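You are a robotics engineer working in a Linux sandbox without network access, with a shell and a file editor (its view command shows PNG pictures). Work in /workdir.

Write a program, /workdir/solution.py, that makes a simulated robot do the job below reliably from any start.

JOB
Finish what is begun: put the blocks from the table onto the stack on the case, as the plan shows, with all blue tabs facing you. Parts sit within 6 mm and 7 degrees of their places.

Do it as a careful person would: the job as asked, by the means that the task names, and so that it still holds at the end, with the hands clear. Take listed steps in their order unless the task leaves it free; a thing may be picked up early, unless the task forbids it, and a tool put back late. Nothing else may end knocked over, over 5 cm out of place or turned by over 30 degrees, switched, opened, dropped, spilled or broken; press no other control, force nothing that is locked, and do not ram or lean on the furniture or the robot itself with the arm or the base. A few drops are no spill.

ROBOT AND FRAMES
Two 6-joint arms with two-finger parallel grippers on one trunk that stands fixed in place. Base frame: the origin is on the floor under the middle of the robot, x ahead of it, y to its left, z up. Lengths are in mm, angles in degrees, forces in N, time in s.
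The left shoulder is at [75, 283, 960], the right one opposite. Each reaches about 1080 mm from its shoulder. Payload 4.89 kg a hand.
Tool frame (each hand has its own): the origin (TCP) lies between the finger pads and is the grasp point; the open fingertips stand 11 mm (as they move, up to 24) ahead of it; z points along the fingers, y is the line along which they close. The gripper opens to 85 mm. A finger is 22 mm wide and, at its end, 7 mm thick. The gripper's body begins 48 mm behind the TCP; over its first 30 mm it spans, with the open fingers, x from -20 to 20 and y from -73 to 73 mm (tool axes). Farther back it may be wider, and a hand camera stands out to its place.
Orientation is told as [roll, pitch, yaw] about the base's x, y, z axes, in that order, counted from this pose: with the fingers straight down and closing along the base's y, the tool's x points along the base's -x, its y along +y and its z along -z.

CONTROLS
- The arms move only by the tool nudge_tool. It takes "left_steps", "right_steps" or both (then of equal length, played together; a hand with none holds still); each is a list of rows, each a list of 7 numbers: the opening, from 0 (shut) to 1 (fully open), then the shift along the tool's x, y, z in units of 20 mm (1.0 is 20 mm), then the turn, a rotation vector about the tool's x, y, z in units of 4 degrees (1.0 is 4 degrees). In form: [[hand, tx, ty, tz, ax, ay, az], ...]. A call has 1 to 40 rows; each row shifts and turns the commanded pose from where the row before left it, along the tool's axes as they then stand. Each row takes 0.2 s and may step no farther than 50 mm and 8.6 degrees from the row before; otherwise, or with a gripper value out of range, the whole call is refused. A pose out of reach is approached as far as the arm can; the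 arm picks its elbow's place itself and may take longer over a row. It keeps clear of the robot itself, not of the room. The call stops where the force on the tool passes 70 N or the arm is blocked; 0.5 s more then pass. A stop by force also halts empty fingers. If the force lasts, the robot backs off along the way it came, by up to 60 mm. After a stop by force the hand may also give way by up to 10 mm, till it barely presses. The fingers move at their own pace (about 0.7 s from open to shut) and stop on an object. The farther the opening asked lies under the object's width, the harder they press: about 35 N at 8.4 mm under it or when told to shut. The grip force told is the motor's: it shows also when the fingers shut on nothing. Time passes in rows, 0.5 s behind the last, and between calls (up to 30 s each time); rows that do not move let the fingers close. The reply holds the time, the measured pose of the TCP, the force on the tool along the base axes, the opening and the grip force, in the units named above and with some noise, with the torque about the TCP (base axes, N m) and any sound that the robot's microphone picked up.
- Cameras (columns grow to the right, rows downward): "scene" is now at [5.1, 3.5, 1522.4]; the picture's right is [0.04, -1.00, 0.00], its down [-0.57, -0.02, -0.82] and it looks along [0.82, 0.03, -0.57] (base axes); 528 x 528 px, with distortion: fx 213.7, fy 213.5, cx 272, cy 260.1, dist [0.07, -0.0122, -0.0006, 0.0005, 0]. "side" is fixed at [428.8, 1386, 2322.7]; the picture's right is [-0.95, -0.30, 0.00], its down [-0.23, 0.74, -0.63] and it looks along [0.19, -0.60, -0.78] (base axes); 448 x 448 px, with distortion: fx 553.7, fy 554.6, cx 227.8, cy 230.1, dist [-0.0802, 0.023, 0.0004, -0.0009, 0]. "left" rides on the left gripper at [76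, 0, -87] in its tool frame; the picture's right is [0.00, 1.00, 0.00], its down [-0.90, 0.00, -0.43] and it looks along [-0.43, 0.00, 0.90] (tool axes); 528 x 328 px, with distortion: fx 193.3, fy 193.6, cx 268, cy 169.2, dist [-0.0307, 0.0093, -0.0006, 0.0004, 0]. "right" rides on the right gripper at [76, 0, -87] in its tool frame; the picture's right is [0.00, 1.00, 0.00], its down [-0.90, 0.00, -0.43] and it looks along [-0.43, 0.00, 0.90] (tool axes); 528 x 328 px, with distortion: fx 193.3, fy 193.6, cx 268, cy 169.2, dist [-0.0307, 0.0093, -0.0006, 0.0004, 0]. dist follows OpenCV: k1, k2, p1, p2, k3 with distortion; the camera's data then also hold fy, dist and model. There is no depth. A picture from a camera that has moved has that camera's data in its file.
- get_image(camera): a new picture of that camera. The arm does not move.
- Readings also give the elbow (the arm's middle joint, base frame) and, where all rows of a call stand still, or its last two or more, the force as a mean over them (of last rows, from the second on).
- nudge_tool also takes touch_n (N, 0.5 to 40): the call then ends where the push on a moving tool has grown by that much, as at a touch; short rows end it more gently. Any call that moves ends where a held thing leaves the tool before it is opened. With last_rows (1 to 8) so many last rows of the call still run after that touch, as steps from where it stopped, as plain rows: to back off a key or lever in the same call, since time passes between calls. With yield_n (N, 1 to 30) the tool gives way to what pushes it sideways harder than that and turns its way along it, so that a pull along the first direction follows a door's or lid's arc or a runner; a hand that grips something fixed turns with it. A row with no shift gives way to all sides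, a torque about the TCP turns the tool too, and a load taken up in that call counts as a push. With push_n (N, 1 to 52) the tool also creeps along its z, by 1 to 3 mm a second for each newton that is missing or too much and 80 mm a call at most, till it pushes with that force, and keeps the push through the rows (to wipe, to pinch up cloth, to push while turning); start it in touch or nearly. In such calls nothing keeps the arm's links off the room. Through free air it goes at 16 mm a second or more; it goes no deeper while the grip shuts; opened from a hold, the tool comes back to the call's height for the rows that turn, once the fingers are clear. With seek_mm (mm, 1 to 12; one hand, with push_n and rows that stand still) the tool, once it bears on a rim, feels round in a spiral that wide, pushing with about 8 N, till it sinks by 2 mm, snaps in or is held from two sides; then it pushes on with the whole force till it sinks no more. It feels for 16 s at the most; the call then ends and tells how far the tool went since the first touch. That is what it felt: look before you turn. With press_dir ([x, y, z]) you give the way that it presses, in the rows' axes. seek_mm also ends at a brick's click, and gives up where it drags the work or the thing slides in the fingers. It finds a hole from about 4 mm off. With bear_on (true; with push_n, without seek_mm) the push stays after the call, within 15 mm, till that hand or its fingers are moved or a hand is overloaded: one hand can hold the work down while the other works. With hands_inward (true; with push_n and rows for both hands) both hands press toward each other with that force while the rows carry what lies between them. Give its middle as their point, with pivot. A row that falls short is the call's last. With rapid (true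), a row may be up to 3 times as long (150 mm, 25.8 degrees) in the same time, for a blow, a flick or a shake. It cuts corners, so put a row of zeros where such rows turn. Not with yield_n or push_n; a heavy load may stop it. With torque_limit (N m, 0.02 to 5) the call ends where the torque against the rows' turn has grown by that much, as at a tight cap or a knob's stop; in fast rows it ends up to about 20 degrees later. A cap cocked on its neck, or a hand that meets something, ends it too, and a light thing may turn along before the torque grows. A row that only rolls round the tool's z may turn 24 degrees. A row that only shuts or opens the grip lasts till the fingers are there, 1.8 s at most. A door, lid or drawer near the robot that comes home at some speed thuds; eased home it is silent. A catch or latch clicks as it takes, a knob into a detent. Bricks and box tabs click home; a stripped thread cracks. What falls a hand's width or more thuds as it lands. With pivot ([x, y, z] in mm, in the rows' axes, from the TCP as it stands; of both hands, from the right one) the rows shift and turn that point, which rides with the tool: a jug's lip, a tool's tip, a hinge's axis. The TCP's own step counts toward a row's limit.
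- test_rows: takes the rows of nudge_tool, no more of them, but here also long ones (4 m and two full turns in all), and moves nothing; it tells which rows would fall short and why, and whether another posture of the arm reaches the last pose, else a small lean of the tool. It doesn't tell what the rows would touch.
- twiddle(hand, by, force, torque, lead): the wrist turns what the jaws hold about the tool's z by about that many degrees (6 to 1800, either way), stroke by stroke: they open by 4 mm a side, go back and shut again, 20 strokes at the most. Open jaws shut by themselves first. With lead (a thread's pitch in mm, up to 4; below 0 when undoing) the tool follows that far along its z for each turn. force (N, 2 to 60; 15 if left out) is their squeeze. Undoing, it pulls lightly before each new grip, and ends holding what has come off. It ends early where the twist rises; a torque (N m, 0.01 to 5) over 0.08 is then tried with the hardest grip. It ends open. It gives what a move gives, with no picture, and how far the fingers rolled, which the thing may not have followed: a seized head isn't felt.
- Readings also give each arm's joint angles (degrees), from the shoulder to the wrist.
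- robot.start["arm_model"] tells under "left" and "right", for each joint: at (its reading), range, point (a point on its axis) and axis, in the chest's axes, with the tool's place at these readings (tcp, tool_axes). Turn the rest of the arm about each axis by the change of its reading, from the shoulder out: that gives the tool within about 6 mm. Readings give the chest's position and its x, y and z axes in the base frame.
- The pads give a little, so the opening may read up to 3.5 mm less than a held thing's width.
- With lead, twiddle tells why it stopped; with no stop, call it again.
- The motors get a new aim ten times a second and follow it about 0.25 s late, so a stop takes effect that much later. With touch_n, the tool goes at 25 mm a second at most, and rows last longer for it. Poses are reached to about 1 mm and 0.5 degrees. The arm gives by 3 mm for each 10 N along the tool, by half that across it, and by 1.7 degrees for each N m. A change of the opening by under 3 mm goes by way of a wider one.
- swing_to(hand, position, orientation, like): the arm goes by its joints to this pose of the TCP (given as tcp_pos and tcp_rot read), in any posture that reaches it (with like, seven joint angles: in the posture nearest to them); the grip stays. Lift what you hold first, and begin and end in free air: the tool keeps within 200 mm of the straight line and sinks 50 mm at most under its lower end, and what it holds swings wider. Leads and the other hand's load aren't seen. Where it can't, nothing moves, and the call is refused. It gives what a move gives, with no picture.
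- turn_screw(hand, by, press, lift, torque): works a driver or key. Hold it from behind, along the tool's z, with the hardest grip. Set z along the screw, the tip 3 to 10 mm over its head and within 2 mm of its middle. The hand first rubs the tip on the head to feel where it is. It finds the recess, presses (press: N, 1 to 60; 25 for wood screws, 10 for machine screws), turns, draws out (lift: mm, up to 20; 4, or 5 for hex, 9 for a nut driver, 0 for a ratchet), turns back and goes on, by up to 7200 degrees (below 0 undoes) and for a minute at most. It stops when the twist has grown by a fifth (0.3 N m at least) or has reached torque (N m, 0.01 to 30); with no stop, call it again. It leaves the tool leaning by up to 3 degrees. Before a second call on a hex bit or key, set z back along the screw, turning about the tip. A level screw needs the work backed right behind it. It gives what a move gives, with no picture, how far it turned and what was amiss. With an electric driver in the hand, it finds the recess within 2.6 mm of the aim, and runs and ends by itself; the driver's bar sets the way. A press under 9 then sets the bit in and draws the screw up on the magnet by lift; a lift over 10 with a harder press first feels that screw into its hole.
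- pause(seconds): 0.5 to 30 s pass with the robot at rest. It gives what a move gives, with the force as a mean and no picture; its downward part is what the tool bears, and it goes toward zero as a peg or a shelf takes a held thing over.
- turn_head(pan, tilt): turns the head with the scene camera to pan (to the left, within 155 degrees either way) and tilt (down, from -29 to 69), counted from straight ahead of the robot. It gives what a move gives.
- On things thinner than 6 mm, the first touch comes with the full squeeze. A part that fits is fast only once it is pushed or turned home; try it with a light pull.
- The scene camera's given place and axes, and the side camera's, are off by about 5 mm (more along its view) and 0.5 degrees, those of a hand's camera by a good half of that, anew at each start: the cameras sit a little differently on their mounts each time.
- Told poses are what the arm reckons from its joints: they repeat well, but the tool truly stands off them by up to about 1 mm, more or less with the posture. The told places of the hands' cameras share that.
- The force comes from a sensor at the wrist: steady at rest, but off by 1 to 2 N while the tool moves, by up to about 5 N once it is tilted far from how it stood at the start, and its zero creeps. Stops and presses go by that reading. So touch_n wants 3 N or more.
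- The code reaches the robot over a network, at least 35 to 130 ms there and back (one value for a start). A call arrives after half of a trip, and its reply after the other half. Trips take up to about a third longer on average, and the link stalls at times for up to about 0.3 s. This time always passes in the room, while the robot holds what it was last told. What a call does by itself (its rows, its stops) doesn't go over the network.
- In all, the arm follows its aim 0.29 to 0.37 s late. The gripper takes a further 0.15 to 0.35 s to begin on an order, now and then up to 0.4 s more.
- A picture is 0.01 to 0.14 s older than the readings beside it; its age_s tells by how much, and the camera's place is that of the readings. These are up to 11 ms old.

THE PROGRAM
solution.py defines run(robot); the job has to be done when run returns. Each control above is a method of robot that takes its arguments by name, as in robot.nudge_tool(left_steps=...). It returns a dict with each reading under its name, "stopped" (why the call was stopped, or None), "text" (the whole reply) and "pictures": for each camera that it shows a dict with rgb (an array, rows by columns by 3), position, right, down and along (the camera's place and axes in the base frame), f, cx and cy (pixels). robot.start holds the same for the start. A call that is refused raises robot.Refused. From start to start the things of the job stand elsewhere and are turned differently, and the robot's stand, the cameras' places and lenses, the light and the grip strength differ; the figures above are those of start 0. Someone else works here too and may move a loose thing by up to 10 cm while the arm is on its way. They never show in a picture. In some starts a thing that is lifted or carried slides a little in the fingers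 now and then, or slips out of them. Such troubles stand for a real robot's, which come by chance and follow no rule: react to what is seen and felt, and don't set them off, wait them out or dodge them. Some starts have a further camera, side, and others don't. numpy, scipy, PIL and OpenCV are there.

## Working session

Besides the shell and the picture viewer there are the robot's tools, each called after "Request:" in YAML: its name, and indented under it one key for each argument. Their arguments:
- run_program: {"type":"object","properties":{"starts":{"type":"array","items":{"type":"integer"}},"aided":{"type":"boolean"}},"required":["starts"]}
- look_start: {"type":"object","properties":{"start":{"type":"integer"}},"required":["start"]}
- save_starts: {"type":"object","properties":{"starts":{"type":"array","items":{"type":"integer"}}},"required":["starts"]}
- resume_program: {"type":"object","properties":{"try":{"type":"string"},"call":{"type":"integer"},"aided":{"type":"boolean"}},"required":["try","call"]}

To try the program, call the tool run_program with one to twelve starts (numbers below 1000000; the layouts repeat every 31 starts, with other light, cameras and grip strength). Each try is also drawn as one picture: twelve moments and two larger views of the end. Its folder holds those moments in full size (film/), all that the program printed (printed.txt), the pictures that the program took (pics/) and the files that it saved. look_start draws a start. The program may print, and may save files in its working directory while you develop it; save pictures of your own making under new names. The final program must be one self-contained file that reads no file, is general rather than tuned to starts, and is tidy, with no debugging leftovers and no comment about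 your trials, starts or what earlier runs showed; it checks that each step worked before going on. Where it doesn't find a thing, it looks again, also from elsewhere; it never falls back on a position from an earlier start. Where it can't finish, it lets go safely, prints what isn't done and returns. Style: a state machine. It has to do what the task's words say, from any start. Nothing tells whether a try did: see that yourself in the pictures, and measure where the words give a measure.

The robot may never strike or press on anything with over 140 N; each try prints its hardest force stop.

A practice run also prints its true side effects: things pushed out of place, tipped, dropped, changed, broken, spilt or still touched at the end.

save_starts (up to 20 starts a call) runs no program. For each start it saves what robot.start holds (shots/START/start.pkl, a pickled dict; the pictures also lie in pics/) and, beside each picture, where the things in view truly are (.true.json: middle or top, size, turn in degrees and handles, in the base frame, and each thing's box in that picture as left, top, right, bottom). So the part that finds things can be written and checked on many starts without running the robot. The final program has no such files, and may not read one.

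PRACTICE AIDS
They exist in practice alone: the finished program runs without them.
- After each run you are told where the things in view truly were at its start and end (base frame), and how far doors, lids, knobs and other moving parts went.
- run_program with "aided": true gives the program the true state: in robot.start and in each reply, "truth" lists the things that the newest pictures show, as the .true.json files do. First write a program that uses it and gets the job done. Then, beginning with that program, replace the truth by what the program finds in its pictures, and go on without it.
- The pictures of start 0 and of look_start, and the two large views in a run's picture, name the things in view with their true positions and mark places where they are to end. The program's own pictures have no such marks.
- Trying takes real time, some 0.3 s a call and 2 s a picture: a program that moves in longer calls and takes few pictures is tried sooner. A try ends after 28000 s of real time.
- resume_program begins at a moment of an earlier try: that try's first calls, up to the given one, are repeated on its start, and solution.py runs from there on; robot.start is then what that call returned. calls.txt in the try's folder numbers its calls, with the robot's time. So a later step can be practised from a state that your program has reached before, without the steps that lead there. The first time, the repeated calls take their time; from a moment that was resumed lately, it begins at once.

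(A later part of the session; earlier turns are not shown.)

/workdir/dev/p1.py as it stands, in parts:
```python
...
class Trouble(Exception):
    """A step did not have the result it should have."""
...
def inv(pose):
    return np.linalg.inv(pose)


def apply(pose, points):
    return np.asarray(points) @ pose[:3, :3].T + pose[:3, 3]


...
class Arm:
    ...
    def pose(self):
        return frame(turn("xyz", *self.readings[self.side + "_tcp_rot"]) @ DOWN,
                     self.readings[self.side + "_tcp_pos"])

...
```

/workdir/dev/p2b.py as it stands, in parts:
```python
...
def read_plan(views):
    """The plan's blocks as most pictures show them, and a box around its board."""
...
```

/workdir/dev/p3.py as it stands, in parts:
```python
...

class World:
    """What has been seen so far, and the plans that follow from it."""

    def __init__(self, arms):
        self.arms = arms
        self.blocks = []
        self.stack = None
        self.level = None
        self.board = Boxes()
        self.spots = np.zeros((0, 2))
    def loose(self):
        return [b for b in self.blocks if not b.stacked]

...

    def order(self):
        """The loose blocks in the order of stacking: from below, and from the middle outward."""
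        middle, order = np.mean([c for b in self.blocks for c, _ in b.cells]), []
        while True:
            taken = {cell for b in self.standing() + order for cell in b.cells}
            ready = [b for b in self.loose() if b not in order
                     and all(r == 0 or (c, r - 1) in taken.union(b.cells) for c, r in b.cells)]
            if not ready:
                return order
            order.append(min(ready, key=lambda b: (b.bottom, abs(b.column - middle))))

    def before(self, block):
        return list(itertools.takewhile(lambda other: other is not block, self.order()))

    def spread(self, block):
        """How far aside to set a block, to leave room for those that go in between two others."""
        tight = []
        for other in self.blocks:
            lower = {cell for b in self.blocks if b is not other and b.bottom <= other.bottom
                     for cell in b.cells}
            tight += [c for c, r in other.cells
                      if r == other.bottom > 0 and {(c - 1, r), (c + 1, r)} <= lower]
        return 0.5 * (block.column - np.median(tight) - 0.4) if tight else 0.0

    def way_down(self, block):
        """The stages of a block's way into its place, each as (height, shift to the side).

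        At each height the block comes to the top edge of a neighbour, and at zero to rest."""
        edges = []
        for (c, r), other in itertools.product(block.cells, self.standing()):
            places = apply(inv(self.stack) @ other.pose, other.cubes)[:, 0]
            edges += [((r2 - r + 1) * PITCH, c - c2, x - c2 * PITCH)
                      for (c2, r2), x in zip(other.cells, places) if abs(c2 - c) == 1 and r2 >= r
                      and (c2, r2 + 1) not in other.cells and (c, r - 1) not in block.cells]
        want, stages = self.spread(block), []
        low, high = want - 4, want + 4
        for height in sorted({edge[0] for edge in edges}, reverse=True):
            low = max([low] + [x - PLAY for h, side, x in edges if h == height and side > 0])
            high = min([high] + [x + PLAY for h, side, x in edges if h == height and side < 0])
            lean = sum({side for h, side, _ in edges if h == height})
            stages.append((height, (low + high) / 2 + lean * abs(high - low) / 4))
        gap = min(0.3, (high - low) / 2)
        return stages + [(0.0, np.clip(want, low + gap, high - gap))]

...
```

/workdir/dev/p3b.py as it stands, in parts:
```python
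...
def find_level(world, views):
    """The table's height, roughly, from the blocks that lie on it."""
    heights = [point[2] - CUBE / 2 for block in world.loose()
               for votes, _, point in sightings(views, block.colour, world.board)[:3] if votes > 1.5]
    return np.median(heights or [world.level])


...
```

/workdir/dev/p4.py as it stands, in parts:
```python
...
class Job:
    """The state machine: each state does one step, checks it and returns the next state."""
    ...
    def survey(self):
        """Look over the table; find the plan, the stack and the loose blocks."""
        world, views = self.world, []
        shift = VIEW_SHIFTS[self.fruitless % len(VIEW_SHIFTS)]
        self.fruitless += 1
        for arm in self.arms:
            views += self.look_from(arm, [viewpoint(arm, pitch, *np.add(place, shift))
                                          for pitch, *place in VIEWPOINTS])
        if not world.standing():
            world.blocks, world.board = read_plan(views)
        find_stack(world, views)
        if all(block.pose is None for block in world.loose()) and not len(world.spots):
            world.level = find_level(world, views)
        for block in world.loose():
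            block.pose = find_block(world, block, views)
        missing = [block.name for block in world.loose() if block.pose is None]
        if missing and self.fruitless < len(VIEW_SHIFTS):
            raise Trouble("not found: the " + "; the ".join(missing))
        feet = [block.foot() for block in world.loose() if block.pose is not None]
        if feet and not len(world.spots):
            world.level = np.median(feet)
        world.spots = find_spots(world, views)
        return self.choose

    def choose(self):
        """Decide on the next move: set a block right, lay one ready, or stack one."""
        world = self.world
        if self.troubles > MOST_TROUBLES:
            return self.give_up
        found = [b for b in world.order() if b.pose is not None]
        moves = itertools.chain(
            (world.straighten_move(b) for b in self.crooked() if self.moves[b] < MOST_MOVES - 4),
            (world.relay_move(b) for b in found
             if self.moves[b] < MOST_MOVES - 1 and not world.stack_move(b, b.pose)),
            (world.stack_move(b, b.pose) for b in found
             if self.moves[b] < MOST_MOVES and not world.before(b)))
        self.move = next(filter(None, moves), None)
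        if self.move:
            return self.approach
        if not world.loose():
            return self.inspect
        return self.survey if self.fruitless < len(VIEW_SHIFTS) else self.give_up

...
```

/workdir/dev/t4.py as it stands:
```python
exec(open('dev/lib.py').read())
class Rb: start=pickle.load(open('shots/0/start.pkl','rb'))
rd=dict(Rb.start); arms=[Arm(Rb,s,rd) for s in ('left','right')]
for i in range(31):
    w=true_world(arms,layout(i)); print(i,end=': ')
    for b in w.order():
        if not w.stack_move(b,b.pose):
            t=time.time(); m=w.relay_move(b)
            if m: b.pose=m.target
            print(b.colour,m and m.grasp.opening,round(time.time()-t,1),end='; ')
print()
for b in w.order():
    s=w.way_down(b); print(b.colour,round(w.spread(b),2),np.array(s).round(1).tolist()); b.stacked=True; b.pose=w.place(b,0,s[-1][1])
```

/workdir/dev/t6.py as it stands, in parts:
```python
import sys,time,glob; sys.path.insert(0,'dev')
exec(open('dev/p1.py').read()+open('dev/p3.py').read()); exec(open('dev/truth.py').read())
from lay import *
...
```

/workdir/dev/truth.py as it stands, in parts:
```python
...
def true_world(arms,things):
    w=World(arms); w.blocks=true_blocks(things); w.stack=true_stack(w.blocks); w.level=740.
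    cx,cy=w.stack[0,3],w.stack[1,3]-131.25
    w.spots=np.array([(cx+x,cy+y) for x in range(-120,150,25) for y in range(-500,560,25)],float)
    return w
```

```bash
cd /workdir && python - <<'E'
p=open('dev/p3.py').read()
i=p.index('    def order(self)'); j=p.index('    def way_down')
p=p[:i]+'''    def before(self, block):
        """The loose blocks that have to be stacked before this one."""
        return [b for b in self.blocks[:self.blocks.index(block)] if not b.stacked]

    def spread(self, block):
        """How far aside to set a block, to leave room for those that go in between two others."""
        tight, taken = [], set()
        for other in self.blocks:
            tight += [c for c, r in other.cells if r == other.bottom and {(c - 1, r), (c + 1, r)} <= taken]
            taken.update(other.cells)
        return 0.5 * (block.column - np.mean(tight)) if tight else 0.0

'''+p[j:]
p=p.replace('''class World:
''','''def stacking_order(blocks):
    """The blocks from below and from the middle outward, each after all that it rests on."""
    middle, order, taken = np.mean([b.column for b in blocks]), [], set()
    while len(order) < len(blocks):
        ready = [b for b in blocks if b not in order
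                 and all(r == 0 or (c, r - 1) in taken.union(b.cells) for c, r in b.cells)]
        if not ready:
            raise Trouble("the plan as read cannot be stacked")
        order.append(min(ready, key=lambda b: (b.bottom, abs(b.column - middle))))
        taken.update(order[-1].cells)
    return order


class World:
''')
open('dev/p3.py','w').write(p)
p=open('dev/p4.py').read()
p=p.replace('world.order()','world.loose()').replace('''            world.blocks, world.board = read_plan(views)
''','''            blocks, world.board = read_plan(views)
            world.blocks = stacking_order(blocks)
''')
open('dev/p4.py','w').write(p)
p=open('dev/truth.py').read()
p=p.replace("w.level=740.","w.level=740.; w.blocks=stacking_order(w.blocks)")
open('dev/truth.py','w').write(p)
E
sed -i 's/w.order()/w.loose()/' dev/t4.py; python dev/t4.py | tail -7
cat > dev/harness.py <<'E'

import pickle,traceback,sys,copy,time
np.set_printoptions(precision=1,suppress=True,linewidth=200)
LOG=[]; OUT=[]
def DBG(*a): OUT.append('    '+' '.join(str(x) for x in a).replace('array','').replace('np.float64',''))
def print(*a):
    OUT.append('!! '+' '.join(map(str,a))); sys.stdout.write(' '.join(map(str,a))[:110]+'\n')
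class Spy:
    def __init__(s,robot): s.r=robot; s.start=robot.start; s.Refused=robot.Refused; s.job=None; s.state=''
    def nudge_tool(s,**k):
        r=s.r.nudge_tool(**k); side='left' if 'left_steps' in k else 'right'
        h=[l for l in r['text'].split('\n') if 'heard' in l]
        if r['stopped'] or h or s.state=='seat' and len(k[side+'_steps'])>2: DBG('nudge',r['t'],r[side+'_tcp_pos'],r[side+'_contact_force'],r[side+'_opening'],r['stopped'] or '',h or '')
        return r
    def get_image(s,camera):
        r=s.r.get_image(camera=camera); a=s.job.arms[camera=='right']; w=s.job.world; m=s.job.move
        LOG.append(dict(picture=r['pictures'][camera],pose=a.pose,opening=a.opening,side=camera,tag=s.state,truth=r.get('truth'),mount=a.mount,grasp=a.grasp,load=a.load and a.load.name,
            block=m and m.block.name,belief=[(b.name,b.pose,b.stacked) for b in w.blocks],stack=w.stack,level=w.level,board=(w.board.middle,w.board.half,w.board.axes),spots=w.spots))
        if m and m.block.pose is not None and r.get('truth'):
            b=m.block; P=a.pose@inv(a.grasp) if a.load else b.pose; c=apply(P,(b.corners.max(0)+b.corners.min(0))/2)
            t=min([t for t in r['truth'] if 'centre' in t],key=lambda t:np.linalg.norm(t['centre']-c))
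            DBG('pic',len(LOG)-1,'truth-belief',t['centre']-c,t.get('yaw'),t.get('tilt'))
        else: DBG('pic',len(LOG)-1)
        return r
def run(robot):
    spy=Spy(robot); job=spy.job=Job(spy)
    for n in 'survey choose approach take lift lay carry lower straighten seat release inspect recover give_up finish'.split():
        def wrap(f,n=n):
            def g():
                spy.state=n; m=job.move
                OUT.append(f"{n} t={job.arms[0].readings['t']} "+(f"{m.block.colour} {m.arm.side} {m.grasp.opening}" if m else '')); return f()
            g.__name__=n; return g
        setattr(job,n,wrap(getattr(job,n)))
    try: job.run()
    except Exception: OUT.append(traceback.format_exc()); print('CRASH')
    finally:
        open('out.txt','w').write('\n'.join(OUT)+'\n'); pickle.dump(LOG,open('log.pkl','wb'))
E
cat > dev/build.sh <<'E'
#!/bin/bash
cd /workdir/dev
if [ "$1" = final ]; then cat p1.py p2.py p2b.py p3.py p3b.py p4.py | grep -v '^ *DBG(' > ../solution.py
else cat p1.py p2.py p2b.py p3.py p3b.py p4.py harness.py > ../solution.py; fi
python -m py_compile ../solution.py && rm -rf ../__pycache__; wc -l ../solution.py
E
chmod +x dev/build.sh; dev/build.sh; ls runs/008_start15; df -h . | tail -1; du -sh runs
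```

```text
blue -0.5 [[37.5, 2.5], [0.0, -0.2]]
white 0.38 [[75.0, 3.0], [37.5, -0.5], [0.0, 0.4]]
yellow -1.5 [[75.0, -4.0], [37.5, -4.0], [0.0, -1.5]]
pink -2.12 [[75.0, -4.8], [37.5, -4.8], [0.0, -2.1]]
teal 1.12 [[37.5, 3.7], [0.0, 1.1]]
red 0.12 [[37.5, 0.1], [0.0, 0.1]]
orange -1.5 [[37.5, -3.9], [0.0, -1.5]]
1595 ../solution.py
calls.txt
film
film.png
log.pkl
out.txt
pics
printed.txt
solution.py
/dev/vda        252G  1.8G   80G   3% /
279M	runs
```

Request:
run_program:
  starts: [0,3,16]
  aided: true

```text
start 0: the program ran to its end; ended at 927 s after 628 calls; force stops 0; side effects: none; picture: runs/009_start0/film.png
truly, at the start (base frame, mm): square block middle [793.0, -13.0, 857.0], turned -90.0 degrees; l-shaped block middle [794.0, 81.0, 857.0], turned -90.0 degrees; l-shaped block middle [794.0, 193.0, 857.0], turned -90.0 degrees; zigzag block middle [834.0, 654.0, 765.0], turned 75.0 degrees; zigzag block middle [872.0, 361.0, 765.0], turned -180.0 degrees; t-shaped block middle [677.0, 437.0, 765.0], turned -26.0 degrees; l-shaped block middle [829.0, 490.0, 765.0], turned -92.0 degrees; t-shaped block middle [780.0, -245.0, 765.0], turned 161.0 degrees; l-shaped block middle [1013.0, -28.0, 765.0], turned -40.0 degrees; straight block middle [659.0, -208.0, 765.0], turned 63.0 degrees; small aluminium case middle [793.0, 100.0, 780.0], turned -90.0 degrees
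truly, at the end (base frame, mm): square block middle [793.0, -15.0, 857.0], turned -90.0 degrees; l-shaped block middle [794.0, 80.0, 857.0], turned -90.0 degrees; l-shaped block middle [794.0, 192.0, 857.0], turned -91.0 degrees; zigzag block middle [792.0, 174.0, 913.0], turned -93.0 degrees; zigzag block middle [793.0, 98.0, 913.0], turned -91.0 degrees; t-shaped block middle [791.0, 22.0, 913.0], turned -90.0 degrees; l-shaped block middle [791.0, 212.0, 913.0], turned -90.0 degrees; t-shaped block middle [794.0, -17.0, 950.0], turned -90.0 degrees; l-shaped block middle [795.0, 40.0, 968.0], turned -90.0 degrees; straight block middle [793.0, 172.0, 987.0], turned -90.0 degrees
The stack stands as the plan shows.

start 3: the program ran to its end; ended at 608 s after 418 calls; force stops 0; side effects: none; picture: runs/009_start3/film.png
truly, at the start (base frame, mm): square block middle [793.0, -113.0, 857.0], turned -90.0 degrees; l-shaped block middle [793.0, -19.0, 857.0], turned -90.0 degrees; l-shaped block middle [794.0, 93.0, 857.0], turned -90.0 degrees; zigzag block middle [775.0, 289.0, 765.0], turned 90.0 degrees; zigzag block middle [1007.0, -49.0, 765.0], turned -50.0 degrees; t-shaped block middle [918.0, 285.0, 765.0], turned -9.0 degrees; l-shaped block middle [821.0, 505.0, 765.0], turned -151.0 degrees; t-shaped block middle [808.0, -328.0, 765.0], turned -96.0 degrees; l-shaped block middle [713.0, -469.0, 765.0], turned 26.0 degrees; straight block middle [647.0, -302.0, 765.0], turned -75.0 degrees; small aluminium case middle [793.0, 0.0, 780.0], turned -90.0 degrees
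truly, at the end (base frame, mm): square block middle [794.0, -113.0, 857.0], turned -90.0 degrees; l-shaped block middle [793.0, -18.0, 857.0], turned -90.0 degrees; l-shaped block middle [794.0, 94.0, 857.0], turned -90.0 degrees; zigzag block middle [794.0, 78.0, 913.0], turned -91.0 degrees; zigzag block middle [792.0, 1.0, 913.0], turned -90.0 degrees; t-shaped block middle [793.0, -74.0, 913.0], turned -90.0 degrees; l-shaped block middle [796.0, 116.0, 913.0], turned -90.0 degrees; t-shaped block middle [793.0, -114.0, 950.0], turned -90.0 degrees; l-shaped block middle [792.0, -55.0, 968.0], turned -90.0 degrees; straight block middle [790.0, 79.0, 987.0], turned -90.0 degrees
The stack stands as the plan shows.

start 16: the program ran to its end; ended at 647 s after 409 calls; force stops 0; side effects: none; picture: runs/009_start16/film.png
truly, at the start (base frame, mm): square block middle [843.0, -163.0, 857.0], turned -90.0 degrees; l-shaped block middle [843.0, -69.0, 857.0], turned -90.0 degrees; l-shaped block middle [844.0, 43.0, 857.0], turned -90.0 degrees; zigzag block middle [732.0, 224.0, 765.0], turned 23.0 degrees; zigzag block middle [870.0, 254.0, 765.0], turned -91.0 degrees; t-shaped block middle [776.0, 429.0, 765.0], turned 162.0 degrees; l-shaped block middle [929.0, 449.0, 765.0], turned 127.0 degrees; t-shaped block middle [1071.0, -186.0, 765.0], turned -103.0 degrees; l-shaped block middle [903.0, -400.0, 765.0], turned 94.0 degrees; straight block middle [782.0, -417.0, 765.0], turned -61.0 degrees; small aluminium case middle [843.0, -50.0, 780.0], turned -90.0 degrees
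truly, at the end (base frame, mm): square block middle [843.0, -163.0, 857.0], turned -90.0 degrees; l-shaped block middle [844.0, -69.0, 857.0], turned -90.0 degrees; l-shaped block middle [844.0, 43.0, 857.0], turned -90.0 degrees; zigzag block middle [844.0, 28.0, 913.0], turned -90.0 degrees; zigzag block middle [843.0, -49.0, 913.0], turned -90.0 degrees; t-shaped block middle [844.0, -126.0, 913.0], turned -90.0 degrees; l-shaped block middle [845.0, 65.0, 913.0], turned -90.0 degrees; t-shaped block middle [844.0, -165.0, 950.0], turned -90.0 degrees; l-shaped block middle [843.0, -107.0, 968.0], turned -90.0 degrees; straight block middle [844.0, 26.0, 987.0], turned -90.0 degrees
The stack stands as the plan shows.
```

```bash
cd /workdir; grep -v 'pic [0-9]*$' runs/009_start0/out.txt | cut -c1-170 | head -230
```

```text
survey t=0.0 
    check green [ 0.6 -0.1 -0.2  0.5 -0.8  1.2] 0.64
    check purple [-0.5 -0.  -1.6  1.4  0.3 -0.2] 0.68
    check red [-0.8 -0.2 -0.2  1.4 -0.  -0.3] 0.69
    check blue [-2.6  1.7  3.5  3.6 -0.6  1.8] 0.05
    check white [ 2.2  2.6  0.5 -0.1 21.7  2.5] 0.18
    check yellow [-0.6 -0.1 -0.1 -1.6 -9.6  1.6] 0.01
    check pink [ 0.3  1.7  1.5  0.4 -5.7  0.7] 0.06
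    check teal [-1.1 -1.8 -0.2 -4.3  0.9  1. ] 0.07
    check red [ -1.5  -0.2   1.3   1.6 -12.8   1.3] 0.07
    check orange [  4.4  -0.4   0.5   2.  -13.   -0.6] 0.0
    track [-0.3 -0.  -1.3  0.  -0.4  0. ] 0.63
    check green [ 0.9 -0.1 -0.1  0.5 -0.4  1.2] 0.73
    check purple [-0.  -0.  -0.6  1.4  0.7 -0.1] 0.68
    check red [-0.4 -0.1 -0.9  1.4  0.4 -0.2] 0.69
    check blue [-2.   2.   3.6  3.6 -0.1  2.6] 0.05
    check white [ 3.5  2.6  0.1 -0.4 22.7  1.1] 0.18
    check yellow [ 0.1 -0.3  0.7 -2.1 -9.9  1.9] 0.01
    check pink [ 1.5  2.3  1.4 -1.1 -7.8  0.3] 0.07
    check teal [  2.5  -2.4  -2.4  -4.9 -11.1   0.5] 0.07
    check red [ -1.3   0.5   1.4   2.1 -12.5   1.5] 0.07
    check orange [-1.1  1.7 -0.3  6.1  9.4 -1.2] 0.0
    find blue 60 0.58
    find white 60 0.58
    find yellow 60 0.64
    find pink 60 0.63
    find teal 60 0.7
    find red 60 0.63
    find orange 60 0.67
choose t=42.0 
approach t=42.0 red right 24.0
    pic 10 truth-belief [-0.1  0.8 -1.2] -40.0 0
    sight red [-0.6  0.2 -1.  -0.  -0.  -0.2] 0.78
take t=77.9 red right 24.0
lift t=85.3 red right 24.0
    pic 11 truth-belief [ 0.6  1.3 -0.5] -40.0 0
    hold (([-0.1,  0.4, -0.2, -0. , -0. ,  0. ]), (0.73)) (([-0.1,  0.5, -0.3,  0.4, -0. ,  0. ]), (0.73))
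lay t=89.2 red right 24.0
    pic 12 truth-belief [-0.4  0.8 -0.6] -30.0 1
    hold (([-0. , -0.1,  0.1,  0. , -0. ,  0. ]), (0.74)) (([-0. , -0. ,  0.1,  0.3, -0. , -0. ]), (0.74))
    nudge 102.3 [865.2, -380.1, 804.8] [-1.3, -0.5, 2.7] 4.4 stopped in row 10 (right hand): the force on the tool changed by as much as was asked; the commanded pose now
    pic 13 truth-belief [-0.4 -0.2 -1.1] -30.0 0
    sight red [ 0.1 -0.4 -0.8  0.   0.   0.4] 0.68
choose t=106.5 red right 24.0
approach t=106.5 blue left 18.0
    pic 14 truth-belief [ 1.7  1.7 -1.1] -180.0 0
    sight blue [-1.3 -1.5 -1.5  0.   0.   1. ] 0.73
take t=116.1 blue left 18.0
lift t=123.4 blue left 18.0
    pic 15 truth-belief [ 0.1 -0.6  0.6] -179.0 0
    hold (([-0. , -0.1, -0.4,  0. ,  0. ,  0. ]), (0.74)) (([-0.2, -0.1, -0.4,  0. ,  1.1,  0. ]), (0.77))
carry t=127.5 blue left 18.0
lower t=134.5 blue left 18.0
    pic 16 truth-belief [-0.7 -1.1  0.6] -90.0 90
    hold (([-0.8, -0.4, -0.7, -0. ,  0. ,  0. ]), (0.62)) (([-0.8, -0.3, -0.6,  0. ,  1.1,  0. ]), (0.65))
    track [ 0.1 -0.8  1.4  0.   0.   0. ] 0.72
    pic 17 truth-belief [-1.2 -1.6  1.2] -90.0 90
    hold (([ 0.6,  0.4,  1.7, -0. ,  0. ,  0. ]), (0.56)) (([ 0.5,  0.1,  1.4, -0. ,  1.3,  0. ]), (0.59))
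    track [ 0.1 -0.2 -0.5  0.   0.   0. ] 0.61
seat t=150.1 blue left 18.0
    nudge 151.7 [756.3, 78.4, 932.2] [-1.9, 1.0, -1.4] 4.4  
    nudge 154.2 [756.4, 78.4, 930.0] [-2.1, 1.2, -1.2] 4.4  
    nudge 157.6 [756.6, 78.4, 928.8] [-1.8, 1.2, -0.8] 4.4  
    nudge 161.0 [756.6, 78.4, 928.8] [-1.9, 1.1, -1.2] 4.4  
    nudge 164.4 [756.4, 78.3, 927.8] [-2.3, 1.1, -0.8] 4.4  
    nudge 167.9 [756.2, 78.2, 927.3] [-2.5, 0.8, 2.0] 4.4  
release t=167.9 blue left 18.0
    pic 18 truth-belief [ 0.8 -0.3  1.3] -90.0 90
    track [0.1 1.  1.1 0.  0.  0. ] 0.61
    check blue [-1.5  1.1 -2.8  1.2 -0.3  0.5] 0.55
choose t=172.7 blue left 18.0
approach t=172.7 white left 18.0
    pic 19 truth-belief [ 2.3  4.7 -3. ] -26.0 0
    sight white [-0.9  4.6 -2.2  0.  -0.   0.1] 0.79
take t=179.6 white left 18.0
lift t=186.9 white left 18.0
    pic 20 truth-belief [ 1.4 -0.4 -0.6] -25.0 0
    hold (([ 0.7, -0.3,  0.1, -0. , -0. ,  0. ]), (0.78)) (([ 0.7, -0.3,  0.2, -0. , -1. ,  0. ]), (0.8))
carry t=190.8 white left 18.0
lower t=198.5 white left 18.0
    pic 21 truth-belief [ 0.9 -0.6  1.2] -91.0 90
    hold (([ 0.5,  0.5, -0.5, -0. , -0. ,  0. ]), (0.73)) (([ 0.5,  0.5, -0.6, -0. , -0.7,  0. ]), (0.74))
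    track [ 1.3 -1.8 -0.5 -0.  -0.  -0. ] 0.66
    pic 22 truth-belief [0.5 0.1 0.2] -91.0 90
    hold (([-0.5, -0.3,  1.1, -0. , -0. ,  0. ]), (0.68)) (([-0.5, -0.2,  1. , -0. , -0.6,  0. ]), (0.67))
    track [-0.5  1.1  0.2 -0.  -0.  -0. ] 0.57
    pic 23 truth-belief [1.1 0.1 0.3] -90.0 90
    hold (([-0.2, -0.2, -0.1, -0. , -0. , -0. ]), (0.65)) (([-0.1, -0.1, -0. , -0. , -0.9,  0. ]), (0.66))
    track [-0.5  0.1  0.7  0.   0.  -0. ] 0.55
seat t=221.8 white left 18.0
    nudge 223.3 [754.8, 40.3, 932.8] [-1.8, 1.3, -0.9] 4.4  
    nudge 225.8 [754.7, 40.4, 929.7] [-1.5, 1.4, -1.2] 4.4  
    nudge 229.2 [754.7, 40.4, 929.6] [-1.4, 1.5, -1.0] 4.4  
    nudge 232.8 [755.0, 40.4, 928.8] [-2.1, 1.0, -1.1] 4.4  
    nudge 236.2 [754.8, 40.5, 927.4] [-1.6, 1.5, -0.9] 4.4  
    nudge 239.7 [754.8, 40.5, 927.4] [-1.9, 1.3, -1.2] 4.4  
    nudge 243.3 [754.6, 40.5, 927.1] [-2.0, 1.5, 2.6] 4.4  
release t=243.3 white left 18.0
    pic 24 truth-belief [ 1.2 -1.2  1.6] -91.0 90
    track [-0.2  0.1  0.9  0.   0.   0. ] 0.57
    check white [ 1.   0.5 -0.7 -0.3 -1.4  0.8] 0.75
choose t=247.9 white left 18.0
approach t=247.9 yellow left 18.0
    pic 25 truth-belief [2.8 1.9 0.9] 75.0 0
    sight yellow [ 1.8 -1.7 -0.2  0.   0.   0.2] 0.84
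take t=255.3 yellow left 18.0
lift t=262.7 yellow left 18.0
    pic 26 truth-belief [ 0.6 -0.2 -0.2] 76.0 0
    hold (([-0. ,  0.3, -0.1,  0. , -0. ,  0. ]), (0.8)) (([-0. ,  0.2, -0.1,  0. ,  0.1,  0. ]), (0.79))
carry t=266.5 yellow left 18.0
lower t=275.4 yellow left 18.0
    pic 27 truth-belief [ 1.3 -3.3  0.2] -93.0 90
    hold (([ 2.3, -0.6, -2.8,  0. , -0. ,  0. ]), (0.58)) (([ 3.3, -0.2, -2.9,  0. , -2.4,  0. ]), (0.72))
    track [ 0.9  1.  -1.4 -0.   0.   0. ] 0.65
    pic 28 truth-belief [-1.4 -1.7  1.2] -93.0 90
    hold (([-0. ,  0.5, -0.2,  0. , -0. ,  0. ]), (0.58)) (([ 1. ,  0.1, -0.1,  0. , -2.3,  0. ]), (0.68))
    track [-0.5 -0.5 -0.5  0.   0.   0. ] 0.59
    pic 29 truth-belief [-2.4 -1.4  0.3] -93.0 90
    hold (([-0. , -0.3,  0.2,  0. , -0. ,  0. ]), (0.64)) (([ 0.7, -0.1, -0.1,  0. , -1.7,  0. ]), (0.69))
    track [-0.2 -0.3  0.1 -0.   0.   0. ] 0.57
seat t=300.6 yellow left 18.0
    nudge 302.1 [753.3, 193.7, 932.8] [-2.1, 0.8, -1.1] 4.4  
    nudge 304.6 [753.5, 193.6, 930.7] [-2.4, 1.0, -0.7] 4.4  
    nudge 308.0 [753.4, 193.7, 929.4] [-2.3, 0.9, -0.4] 4.4  
    nudge 311.4 [753.4, 193.8, 929.4] [-2.1, 1.3, -0.8] 4.4  
    nudge 314.9 [753.2, 193.5, 928.0] [-2.5, 1.0, -1.0] 4.4  
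    nudge 318.5 [753.3, 193.4, 927.3] [-2.3, 1.3, 0.0] 4.4  
    nudge 321.9 [753.3, 193.4, 927.3] [-2.2, 1.1, -0.3] 4.4  
    nudge 325.4 [753.2, 193.4, 927.1] [-2.2, 1.4, 2.7] 4.4  
release t=325.4 yellow left 18.0
    pic 30 truth-belief [-2.  -1.5  1.3] -93.0 90
    track [ 1.3  0.  -0.3 -0.   0.   0. ] 0.53
    check yellow [ 1.2  1.2  1.4  1.3 -1.5  0.4] 0.76
choose t=330.2 yellow left 18.0
approach t=330.2 pink left 18.0
    pic 31 truth-belief [2.4 1.6 0.2] -92.0 0
    sight pink [-2.1  2.5  0.  -0.   0.  -0.8] 0.78
take t=336.3 pink left 18.0
lift t=343.4 pink left 18.0
    pic 32 truth-belief [ 0.4 -0.1  0.1] -91.0 0
    hold (([-0.5,  0.3,  0.2,  0. ,  0. ,  0. ]), (0.74)) (([-0.4,  0.3,  0.2,  0. ,  1.2,  0. ]), (0.74))
carry t=347.2 pink left 18.0
lower t=352.3 pink left 18.0
    pic 33 truth-belief [ 0.8 -0.3  0.5] -90.0 90
    hold (([0.2, 0.3, 0.5, 0. , 0. , 0. ]), (0.74)) (([0.1, 0.3, 0.5, 0. , 0.2, 0. ]), (0.74))
    track [ 0.7 -0.2 -0.2  0.  -0.   0. ] 0.58
    pic 34 truth-belief [ 1.4 -0.6 -0.6] -90.0 90
    hold (([-0.3,  0.1,  0.2,  0. , -0. ,  0. ]), (0.72)) (([-0.2,  0.1,  0. ,  0. ,  0.5,  0. ]), (0.73))
    track [-0.7  0.1 -0.6  0.  -0.   0. ] 0.55
    pic 35 truth-belief [ 1.4 -0.5 -0.5] -90.0 90
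    hold (([ 0.3, -0.1,  0.1,  0. , -0. ,  0. ]), (0.7)) (([ 0.5, -0.1,  0. ,  0. , -0.5,  0. ]), (0.7))
    track [-0.1  0.6  0.8 -0.  -0.  -0. ] 0.52
seat t=377.7 pink left 18.0
    nudge 379.3 [757.7, 228.8, 932.7] [-2.1, 0.9, -1.4] 4.4  
    nudge 381.8 [757.8, 228.6, 930.5] [-2.3, 1.2, -0.6] 4.4  
    nudge 385.2 [757.8, 228.9, 929.3] [-2.3, 1.0, -0.5] 4.4  
    nudge 388.6 [757.8, 228.9, 929.3] [-2.3, 1.2, -0.6] 4.4  
    nudge 392.0 [757.7, 228.8, 928.3] [-2.3, 1.0, -0.9] 4.4  
    nudge 395.6 [757.4, 228.6, 927.7] [-2.4, 1.6, 0.6] 4.4  
release t=395.6 pink left 18.0
    pic 36 truth-belief [ 1.  -0.2  0.4] -90.0 90
    track [-0.1  0.   0.1 -0.  -0.  -0. ] 0.6
    check pink [-0.4  0.6 -0.4  2.3  0.1  0.3] 0.75
choose t=400.6 pink left 18.0
approach t=400.6 teal right 18.0
    pic 37 truth-belief [-1.2  1.   0. ] 161.0 0
    sight teal [ 2.1 -0.9  0.4 -0.  -0.  -0.2] 0.71
take t=412.3 teal right 18.0
lift t=419.6 teal right 18.0
    pic 38 truth-belief [-0.4 -0.4 -1. ] 161.0 0
    hold (([ 0.6, -0.1,  0. ,  0. , -0. , -0. ]), (0.68)) (([ 0.8, -0.1,  0. ,  0. , -0.5,  0. ]), (0.67))
carry t=423.7 teal right 18.0
lower t=434.7 teal right 18.0
    pic 39 truth-belief [ 0.1  0.6 -0.5] -90.0 90
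    hold (([-1.3,  0.4,  0.7, -0. , -0. ,  0. ]), (0.62)) (([-1. ,  0.4,  0.7, -0. , -0.7,  0. ]), (0.63))
    track [-0.2 -0.1  0.2 -0.  -0.  -0. ] 0.49
    pic 40 truth-belief [ 1.  -0.2 -1.2] -90.0 90
    hold (([-0.4,  0.5,  0.6, -0. , -0. ,  0. ]), (0.62)) (([ 0.3,  0.1, -0.2, -0. , -0.5,  0. ]), (0.63))
    track [ 0.2  0.2  0.2 -0.  -0.  -0. ] 0.51
seat t=450.5 teal right 18.0
    nudge 452.1 [757.6, -38.0, 970.2] [-1.1, -3.5, 2.6] 4.4  
    nudge 454.6 [757.6, -38.1, 967.9] [-0.4, -4.3, 2.2] 4.4  
    nudge 458.0 [757.5, -38.1, 966.7] [-0.6, -3.1, 2.6] 4.4  
    nudge 461.6 [757.5, -38.1, 966.7] [-1.0, -3.1, 2.7] 4.4  
    nudge 465.0 [757.3, -38.1, 965.8] [-1.1, -3.7, 4.3] 4.4  
    nudge 468.4 [757.2, -38.1, 965.6] [-1.1, -4.0, 6.1] 4.4  
release t=468.4 teal right 18.0
    pic 41 truth-belief [ 2.1 -0.4 -1.1] -90.0 90
    track [-0.   0.3  0.2  0.  -0.  -0. ] 0.62
    check teal [ 0.6 -0.5 -1.  -0.8 -0.1  0.2] 0.63
choose t=473.3 teal right 18.0
approach t=473.3 red right 18.0
    pic 42 truth-belief [-0.4  0.3 -0.3] -30.0 0
    sight red [ 0.6  0.2 -0.5  0.  -0.   0.1] 0.75
take t=480.2 red right 18.0
lift t=487.6 red right 18.0
    pic 43 truth-belief [-0.3  0.2  0.6] -30.0 0
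    hold (([-0.2, -0.1,  0.6,  0. , -0. ,  0. ]), (0.77)) (([-0.2, -0.1,  0.9,  0. , -0.4,  0. ]), (0.77))
carry t=491.5 red right 18.0
lower t=498.6 red right 18.0
    pic 44 truth-belief [ 0.3  0.2 -0.1] -90.0 90
    hold (([-0.4,  0.5,  0.8, -0. , -0. , -0. ]), (0.68)) (([-0.5,  0.5,  1.3, -0. , -1.1,  0. ]), (0.72))
    track [ 0.6 -1.  -0.8 -0.  -0.  -0. ] 0.52
    pic 45 truth-belief [ 0.2  0.3 -0.6] -90.0 90
    hold (([-0.5,  0. ,  0.5,  0. , -0. , -0. ]), (0.66)) (([-0.2,  0.1,  1.2, -0. , -1.3, -0. ]), (0.68))
    track [-0.1 -0.  -0.6 -0.  -0.  -0. ] 0.5
seat t=514.5 red right 18.0
    nudge 516.0 [758.5, 36.9, 1007.3] [-0.1, -2.8, 2.3] 4.4  
    nudge 518.5 [758.8, 36.8, 1005.2] [-0.4, -3.6, 2.7] 4.4  
    nudge 522.0 [758.6, 36.7, 1004.1] [-0.8, -3.8, 3.5] 4.4  
    nudge 525.4 [758.6, 36.7, 1004.1] [-0.8, -4.0, 2.8] 4.4  
    nudge 528.8 [758.8, 36.7, 1003.0] [-0.3, -3.4, 3.1] 4.4  
    nudge 533.2 [758.5, 36.6, 1002.3] [-1.0, -3.7, 6.4] 4.4  
release t=533.2 red right 18.0
    pic 46 truth-belief [ 1.6 -0.7 -0.5] -90.0 90
    track [ 0.3  0.3  0.8  0.  -0.  -0. ] 0.54
    check red [ 0.5  0.4  0.6  2.3 -0.7  0.3] 0.68
choose t=539.2 red right 18.0
approach t=539.2 orange right 18.0
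    pic 47 truth-belief [-1.5  0.5 -1.3] 63.0 0
    sight orange [-0.2  1.3 -0.7  0.  -0.   0. ] 0.82
take t=544.6 orange right 18.0
lift t=552.0 orange right 18.0
    pic 48 truth-belief [-0.3 -0.3 -0.2] 63.0 0
    hold (([-0.1,  0.2,  0.4,  0. ,  0. , -0. ]), (0.83)) (([-0.1,  0.2,  0.3,  0. , -0. , -0. ]), (0.84))
carry t=556.1 orange right 18.0
lower t=567.8 orange right 18.0
    pic 49 truth-belief [ 3.8 -0.5 -0.5] -89.0 90
    hold (([ 1.2, -1.6, -9.3,  0. ,  0. ,  0. ]), (0.66)) (([ 0.4, -0.8, -4.3,  0. ,  3.2, -0. ]), (0.7))
    track [-0.6  0.4  0.3  0.   0.  -0. ] 0.57
```

```bash
cd /workdir && grep -v 'pic [0-9]*$' runs/009_start0/out.txt | cut -c1-150 | tail -n +231 | grep -v 'nudge.*4.4 *$'; for s in 3 16; do echo == $s; grep -A14 '^inspect' runs/009_start$s/out.txt | grep -v pic; grep 'stopped' runs/009_start$s/out.txt | cut -c1-100; done; sed -n 60,66p runs/009_start0/calls.txt | cut -c1-200; cat runs/009_start0/printed.txt | cut -c1-200
```

```text
    pic 50 truth-belief [-1.9  0.5  0.4] -92.0 90
    hold (([ 0.1, -0.4, -0.6,  0. ,  0. ,  0. ]), (0.68)) (([ 0.1, -0.1, -0.3,  0. , -0.3, -0. ]), (0.69))
    track [-0.2  0.  -0.2  0.  -0.  -0. ] 0.54
seat t=580.6 orange right 18.0
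release t=612.4 orange right 18.0
    pic 51 truth-belief [-2.4  0.2  1. ] -92.0 90
    track [ 0.2 -0.1 -0.1 -0.  -0.  -0. ] 0.58
    check orange [-0.3  1.7  2.  -0.4 -3.4 -0.2] 0.75
choose t=616.8 orange right 18.0
inspect t=616.8 
    track [ 0.9 -0.5  0.6  0.   0.3  0. ] 0.56
    check green [-1.3  0.4  0.4 -0.8 -0.2  0.6] 0.75
    check purple [-0.2 -0.8 -1.1 -0.4 -1.1  1. ] 0.72
    check red [ 0.2  0.1 -0.5  0.9  0.3  0.5] 0.69
    check blue [-0.3  1.7  0.6 -0.1  0.1  0. ] 0.62
    check white [ 0.6  0.7  1.7 -0.6 -0.8  0.6] 0.77
    check yellow [ 1.2 -0.2  0.8  0.1 -2.3  0.4] 0.78
    check pink [-2.9 -1.4 -3.4  1.9  4.4 -0.9] 0.68
    check teal [ 0.9  0.2 -1.7  0.4  0.7  0.9] 0.65
    check red [ 0.8  0.2 -0.4  1.2 -0.5  0.4] 0.7
    check orange [-1.8  0.4  1.   0.6 -2.3  0.1] 0.7
choose t=634.9 
approach t=634.9 pink left 18.0
    pic 55 truth-belief [-3.3 -1.5  2.7] -90.0 90
    track [-2.9  0.1  1.8  0.  -0.  -0. ] 0.57
    check pink [ 1.6  0.8  1.4 -2.1 -3.5  1.6] 0.73
take t=644.9 pink left 18.0
straighten t=652.2 pink left 18.0
    pic 56 truth-belief [-0.4 -0.3  0.4] -90.0 90
    hold (([ 0.2,  0.2,  1.6, -0. ,  0. ,  0. ]), (0.71)) (([ 0.1,  0.2,  1.6, -0. , -0.3,  0. ]), (0.71))
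    track [ 0.   1.1 -0.1  0.  -0.  -0. ] 0.48
seat t=659.0 pink left 18.0
release t=686.9 pink left 18.0
    pic 57 truth-belief [0.8 0.1 0.8] -91.0 90
    track [ 0.6 -0.6  0.3  0.  -0.   0. ] 0.5
    check pink [ 0.7 -0.8 -1.3 -1.3 -0.5  0.3] 0.77
choose t=691.5 pink left 18.0
inspect t=691.5 
    track [ 1.9 -0.2 -1.   0.   0.2 -0. ] 0.53
    check green [-0.9  0.1  0.  -0.6 -0.5  0.8] 0.73
    check purple [-0.1 -1.1 -1.9 -0.9 -1.3  1.1] 0.71
    check red [ 0.3 -0.4 -0.6  0.4  0.3  0.2] 0.68
    check blue [ 0.9  1.7  0.8  0.  -2.   2.2] 0.59
    check white [ 0.6  0.5  1.7 -0.6 -0.6  0.5] 0.76
    check yellow [ 1.3  0.2  0.3  0.2 -2.4  0.2] 0.77
    check pink [-3.1 -0.5 -1.4  0.5  3.  -0.7] 0.68
    check teal [ 1.   0.  -1.7  0.1  0.4  0.6] 0.64
    check red [ 1.7 -0.4 -1.9  0.8 -1.3  0.5] 0.68
    check orange [-1.3  0.1  4.3  0.5 -3.5  0.2] 0.68
choose t=702.6 
approach t=702.6 orange left 18.0
    pic 61 truth-belief [0.2 0.1 1.1] -94.0 90
    track [-0.6 -1.  -0.6 -0.  -0.  -0. ] 0.63
    check orange [ 0.2  0.5  0.  -0.3 -0.7 -0.2] 0.72
take t=712.7 orange left 18.0
straighten t=719.9 orange left 18.0
    pic 62 truth-belief [0.3 0.2 0.3] -94.0 90
    hold (([ 0.1, -0.3, -0.2,  0. ,  0. , -0. ]), (0.71)) (([-0.5,  0.3,  2.5, -0. , -1.2,  0. ]), (0.72))
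    track [ 0.   0.2 -0.1 -0.  -0.  -0. ] 0.51
seat t=726.1 orange left 18.0
release t=747.2 orange left 18.0
    pic 63 truth-belief [ 3.6 -0.4  0.6] -88.0 90
    track [-0.  -0.1  0.2  0.  -0.  -0. ] 0.65
    check orange [ 5.  -0.7 -9.4  0.2 -1.3  1.7] 0.68
choose t=751.8 orange left 18.0
approach t=751.8 orange left 18.0
    pic 64 truth-belief [-5.4  4.3  0.8] -88.0 90
    track [ 0.1 -0.2 -0.1 -0.  -0.  -0. ] 0.6
    check orange [ 1.1 -0.8 -0.7 -3.3 -1.1 -0.5] 0.7
take t=755.2 orange left 18.0
straighten t=762.9 orange left 18.0
    pic 65 truth-belief [-1.4  3.2  0.8] -91.0 90
    hold (([-3.5,  0.9,  1.1,  0. , -0. , -0. ]), (0.61)) (([-3.2,  0.8,  1.5, -0. , -0.8, -0. ]), (0.62))
    track [-0.1  0.  -0.  -0.  -0.  -0. ] 0.49
seat t=768.8 orange left 18.0
release t=786.4 orange left 18.0
    pic 66 truth-belief [ 0.3 -0.5 -0.1] -90.0 90
    track [ 0.  -0.4 -0.3 -0.  -0.  -0. ] 0.62
    check orange [ 0.1 -2.   1.5 -2.4 -1.   0.8] 0.68
choose t=791.0 orange left 18.0
inspect t=791.0 
    track [ 0.9  1.6  0.3  0.  -0.1 -0. ] 0.53
    check green [-1.2  0.5  0.4 -0.8 -0.5  0.3] 0.73
    check purple [-0.2 -0.8 -1.6 -0.5 -1.1  0.8] 0.73
    check red [ 0.1  0.1 -0.4  0.3  0.3  0.2] 0.68
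    check blue [-0.1  1.5  0.5 -0.1 -0.6  0.5] 0.62
    check white [ 0.6  0.4  1.7 -0.5 -0.7  0.6] 0.75
    check yellow [ 1.1 -0.   0.4  0.4 -2.3  0.1] 0.77
    check pink [-3.5 -1.4 -1.5  1.8  3.4 -1.9] 0.67
    check teal [ 1.2 -0.1 -2.  -0.1  0.5  0.4] 0.64
    check red [ 1.  -0.2 -0.8  0.9 -0.4  0.5] 0.68
    check orange [-0.5 -2.8 -0.7  0.6 -0.4  0.6] 0.71
choose t=802.0 
approach t=802.0 pink left 18.0
    pic 70 truth-belief [-3.4 -1.7  3.2] -91.0 90
    track [-0.7 -1.6 -2.3  0.  -0.  -0. ] 0.52
    check pink [ 1.7  1.1  1.8 -2.3 -3.5  2.2] 0.74
take t=812.2 pink left 18.0
straighten t=819.5 pink left 18.0
    pic 71 truth-belief [-1.1 -1.2  0.8] -91.0 90
    hold (([ 0.7,  0. ,  1.4, -0. , -0. ,  0. ]), (0.76)) (([ 0.6,  0. ,  1.4, -0. , -0.5,  0. ]), (0.77))
    track [-0.7  0.4  0.8 -0.  -0.   0. ] 0.65
seat t=825.9 pink left 18.0
release t=843.4 pink left 18.0
    pic 72 truth-belief [ 0.4 -0.1  1.2] -91.0 90
    track [ 1.  -1.5 -2.1 -0.  -0.  -0. ] 0.56
    check pink [-0.1 -0.4 -1.3 -1.1 -0.8  0.8] 0.73
choose t=847.9 pink left 18.0
inspect t=847.9 
    track [ 0.8  2.4  2.7  0.  -0.1  0. ] 0.53
    check green [-1.5  1.1  1.1 -0.1 -0.5  0.6] 0.75
    check purple [-0.3 -0.2 -0.5 -0.2 -1.2  1. ] 0.74
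    check red [-0.9  1.1  0.6  0.9  0.8  0.3] 0.68
    check blue [-0.4  2.2  1.6  0.1 -0.7 -0. ] 0.63
    check white [ 0.   1.1  2.6 -0.4 -0.6  0.6] 0.77
    check yellow [ 1.  -0.   1.   0.4 -2.4  0.2] 0.76
    check pink [-2.6 -3.7 -5.5  1.8  4.  -1.2] 0.69
    check teal [ 0.2  0.3 -0.7 -0.6  0.6  0. ] 0.64
    check red [ 0.8  0.  -0.4  1.  -1.2  0.4] 0.69
    check orange [ 0.7 -2.7 -3.   0.4 -0.5  0.4] 0.7
choose t=858.8 
approach t=858.8 pink left 18.0
    pic 76 truth-belief [-3.7 -1.5  3. ] -91.0 90
    track [-1.4 -0.2  1.2  0.  -0.  -0. ] 0.6
    check pink [ 1.8  1.   1.2 -2.4 -4.1  2.1] 0.71
take t=868.4 pink left 18.0
straighten t=875.5 pink left 18.0
    pic 77 truth-belief [-0.8  0.4  0.8] -91.0 90
    hold (([-0.4,  0.1,  1.3, -0. ,  0. ,  0. ]), (0.74)) (([-0.4,  0.1,  1.2, -0. ,  0.4,  0. ]), (0.74))
    track [-0.7  1.1  0.7  0.  -0.  -0. ] 0.6
seat t=882.0 pink left 18.0
release t=903.2 pink left 18.0
    pic 78 truth-belief [ 0.6 -0.6  0.8] -90.0 90
    track [ 1.  -0.4  1.   0.  -0.  -0. ] 0.57
    check pink [ 0.1 -0.9 -0.3 -0.9 -0.4  0.3] 0.77
choose t=908.0 pink left 18.0
inspect t=908.0 
    track [ 0.6 -0.4 -1.8  0.   0.2  0. ] 0.58
    check green [-1.   0.5  0.1 -0.  -0.6  0.7] 0.74
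    check purple [-0.2 -0.9 -2.1  0.1 -1.3  0.8] 0.73
    check red [-0.1  0.4  0.   0.5  0.   0.4] 0.7
    check blue [ 0.1  2.1  1.2 -0.9 -1.2  0.4] 0.61
    check white [ 0.7  0.5  1.7 -0.2 -0.9  0.8] 0.77
    check yellow [ 1.3  0.2  0.1  0.1 -2.3  0.3] 0.77
    check pink [-0.9 -1.   0.1 -0.1  2.2  0.1] 0.7
    check teal [ 1.   0.1 -1.5  0.2  0.3  0.9] 0.63
    check red [ 1.2 -0.1 -0.6  0.7 -0.5  0.6] 0.69
    check orange [-0.2 -0.1  2.  -0.1 -0.2  0.3] 0.71
finish t=919.0 
!! The stack stands as the plan shows.
== 3
inspect t=581.5 
    track [ 0.2  1.5 -0.7  0.  -0.5  0. ] 0.66
    check green [-0.5 -0.2 -0.  -0.  -0.2 -0.2] 0.8
    check purple [ 0.5  0.2  0.4 -0.1  0.2  0.3] 0.74
    check red [ 0.7 -1.5 -2.4  0.5  0.4 -0.1] 0.76
    check blue [-0.5  0.1  0.5 -1.8 -0.6 -0.4] 0.68
    check white [-0.2  0.4  0.   0.4 -0.  -0. ] 0.81
    check yellow [-1.  -0.9 -0.6  0.2  1.  -0.2] 0.78
    check pink [-1.9 -1.1 -1.8 -0.1  3.3 -0.7] 0.73
    check teal [ 1.1 -0.3 -0.8  0.5  0.1  0.5] 0.71
    check red [ 0.5  0.2 -0.2  0.4 -0.1 -0.5] 0.77
    check orange [-0.1 -0.2 -0.5  4.5  0.4 -0.7] 0.75
    nudge 99.3 [848.4, -513.0, 773.3] [1.1, -0.8, 0.7] 37.0 stopped in row 10 (right hand): the forc
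    nudge 467.9 [756.1, -58.8, 1039.3] [0.6, -0.1, 2.8] 4.3 stopped in row 6 (right hand): the force
    nudge 475.5 [756.5, -59.6, 1039.6] [0.0, 0.4, 2.6] 4.3 stopped in row 4 (right hand): the force 
== 16
inspect t=627.0 
    track [-0.3  1.4  0.6  0.   0.1  0. ] 0.64
    check green [-0.4  0.8  0.7  0.2 -0.3  0.3] 0.75
    check purple [ 0.3  0.3  0.3  0.1 -0.4  0.5] 0.73
    check red [ 1.  -1.2 -1.5  0.5  0.2 -0.1] 0.73
    check blue [ 0.2  0.8  1.6 -1.  -2.4  1.3] 0.63
    check white [-0.1  0.5  0.1 -0.5 -0.2 -0.3] 0.8
    check yellow [-0.7 -0.8 -0.5  0.   0.9 -0.1] 0.79
    check pink [-1.8 -1.4 -1.8  0.4  3.  -0.7] 0.72
    check teal [ 1.1 -0.4 -1.   0.1  0.1  0.4] 0.69
    check red [ 0.6  0.7 -0.7  1.  -0.3 -0.3] 0.76
    check orange [-0.3 -1.3 -0.3  0.9  0.5  0.2] 0.71
    nudge 111.8 [828.9, -584.6, 785.0] [-0.1, 0.2, -0.2] 36.9 stopped in row 11 (right hand): the fo
    nudge 519.0 [804.1, -110.5, 1039.8] [1.2, 3.0, -0.9] 4.4 stopped in row 6 (right hand): the forc
60 120.3 s nudge_tool
61 122.3 s nudge_tool
62 123.4 s nudge_tool
63 125.4 s nudge_tool
64 126.5 s nudge_tool
65 127.5 s nudge_tool
66 127.5 s get_image
The stack stands as the plan shows.
```

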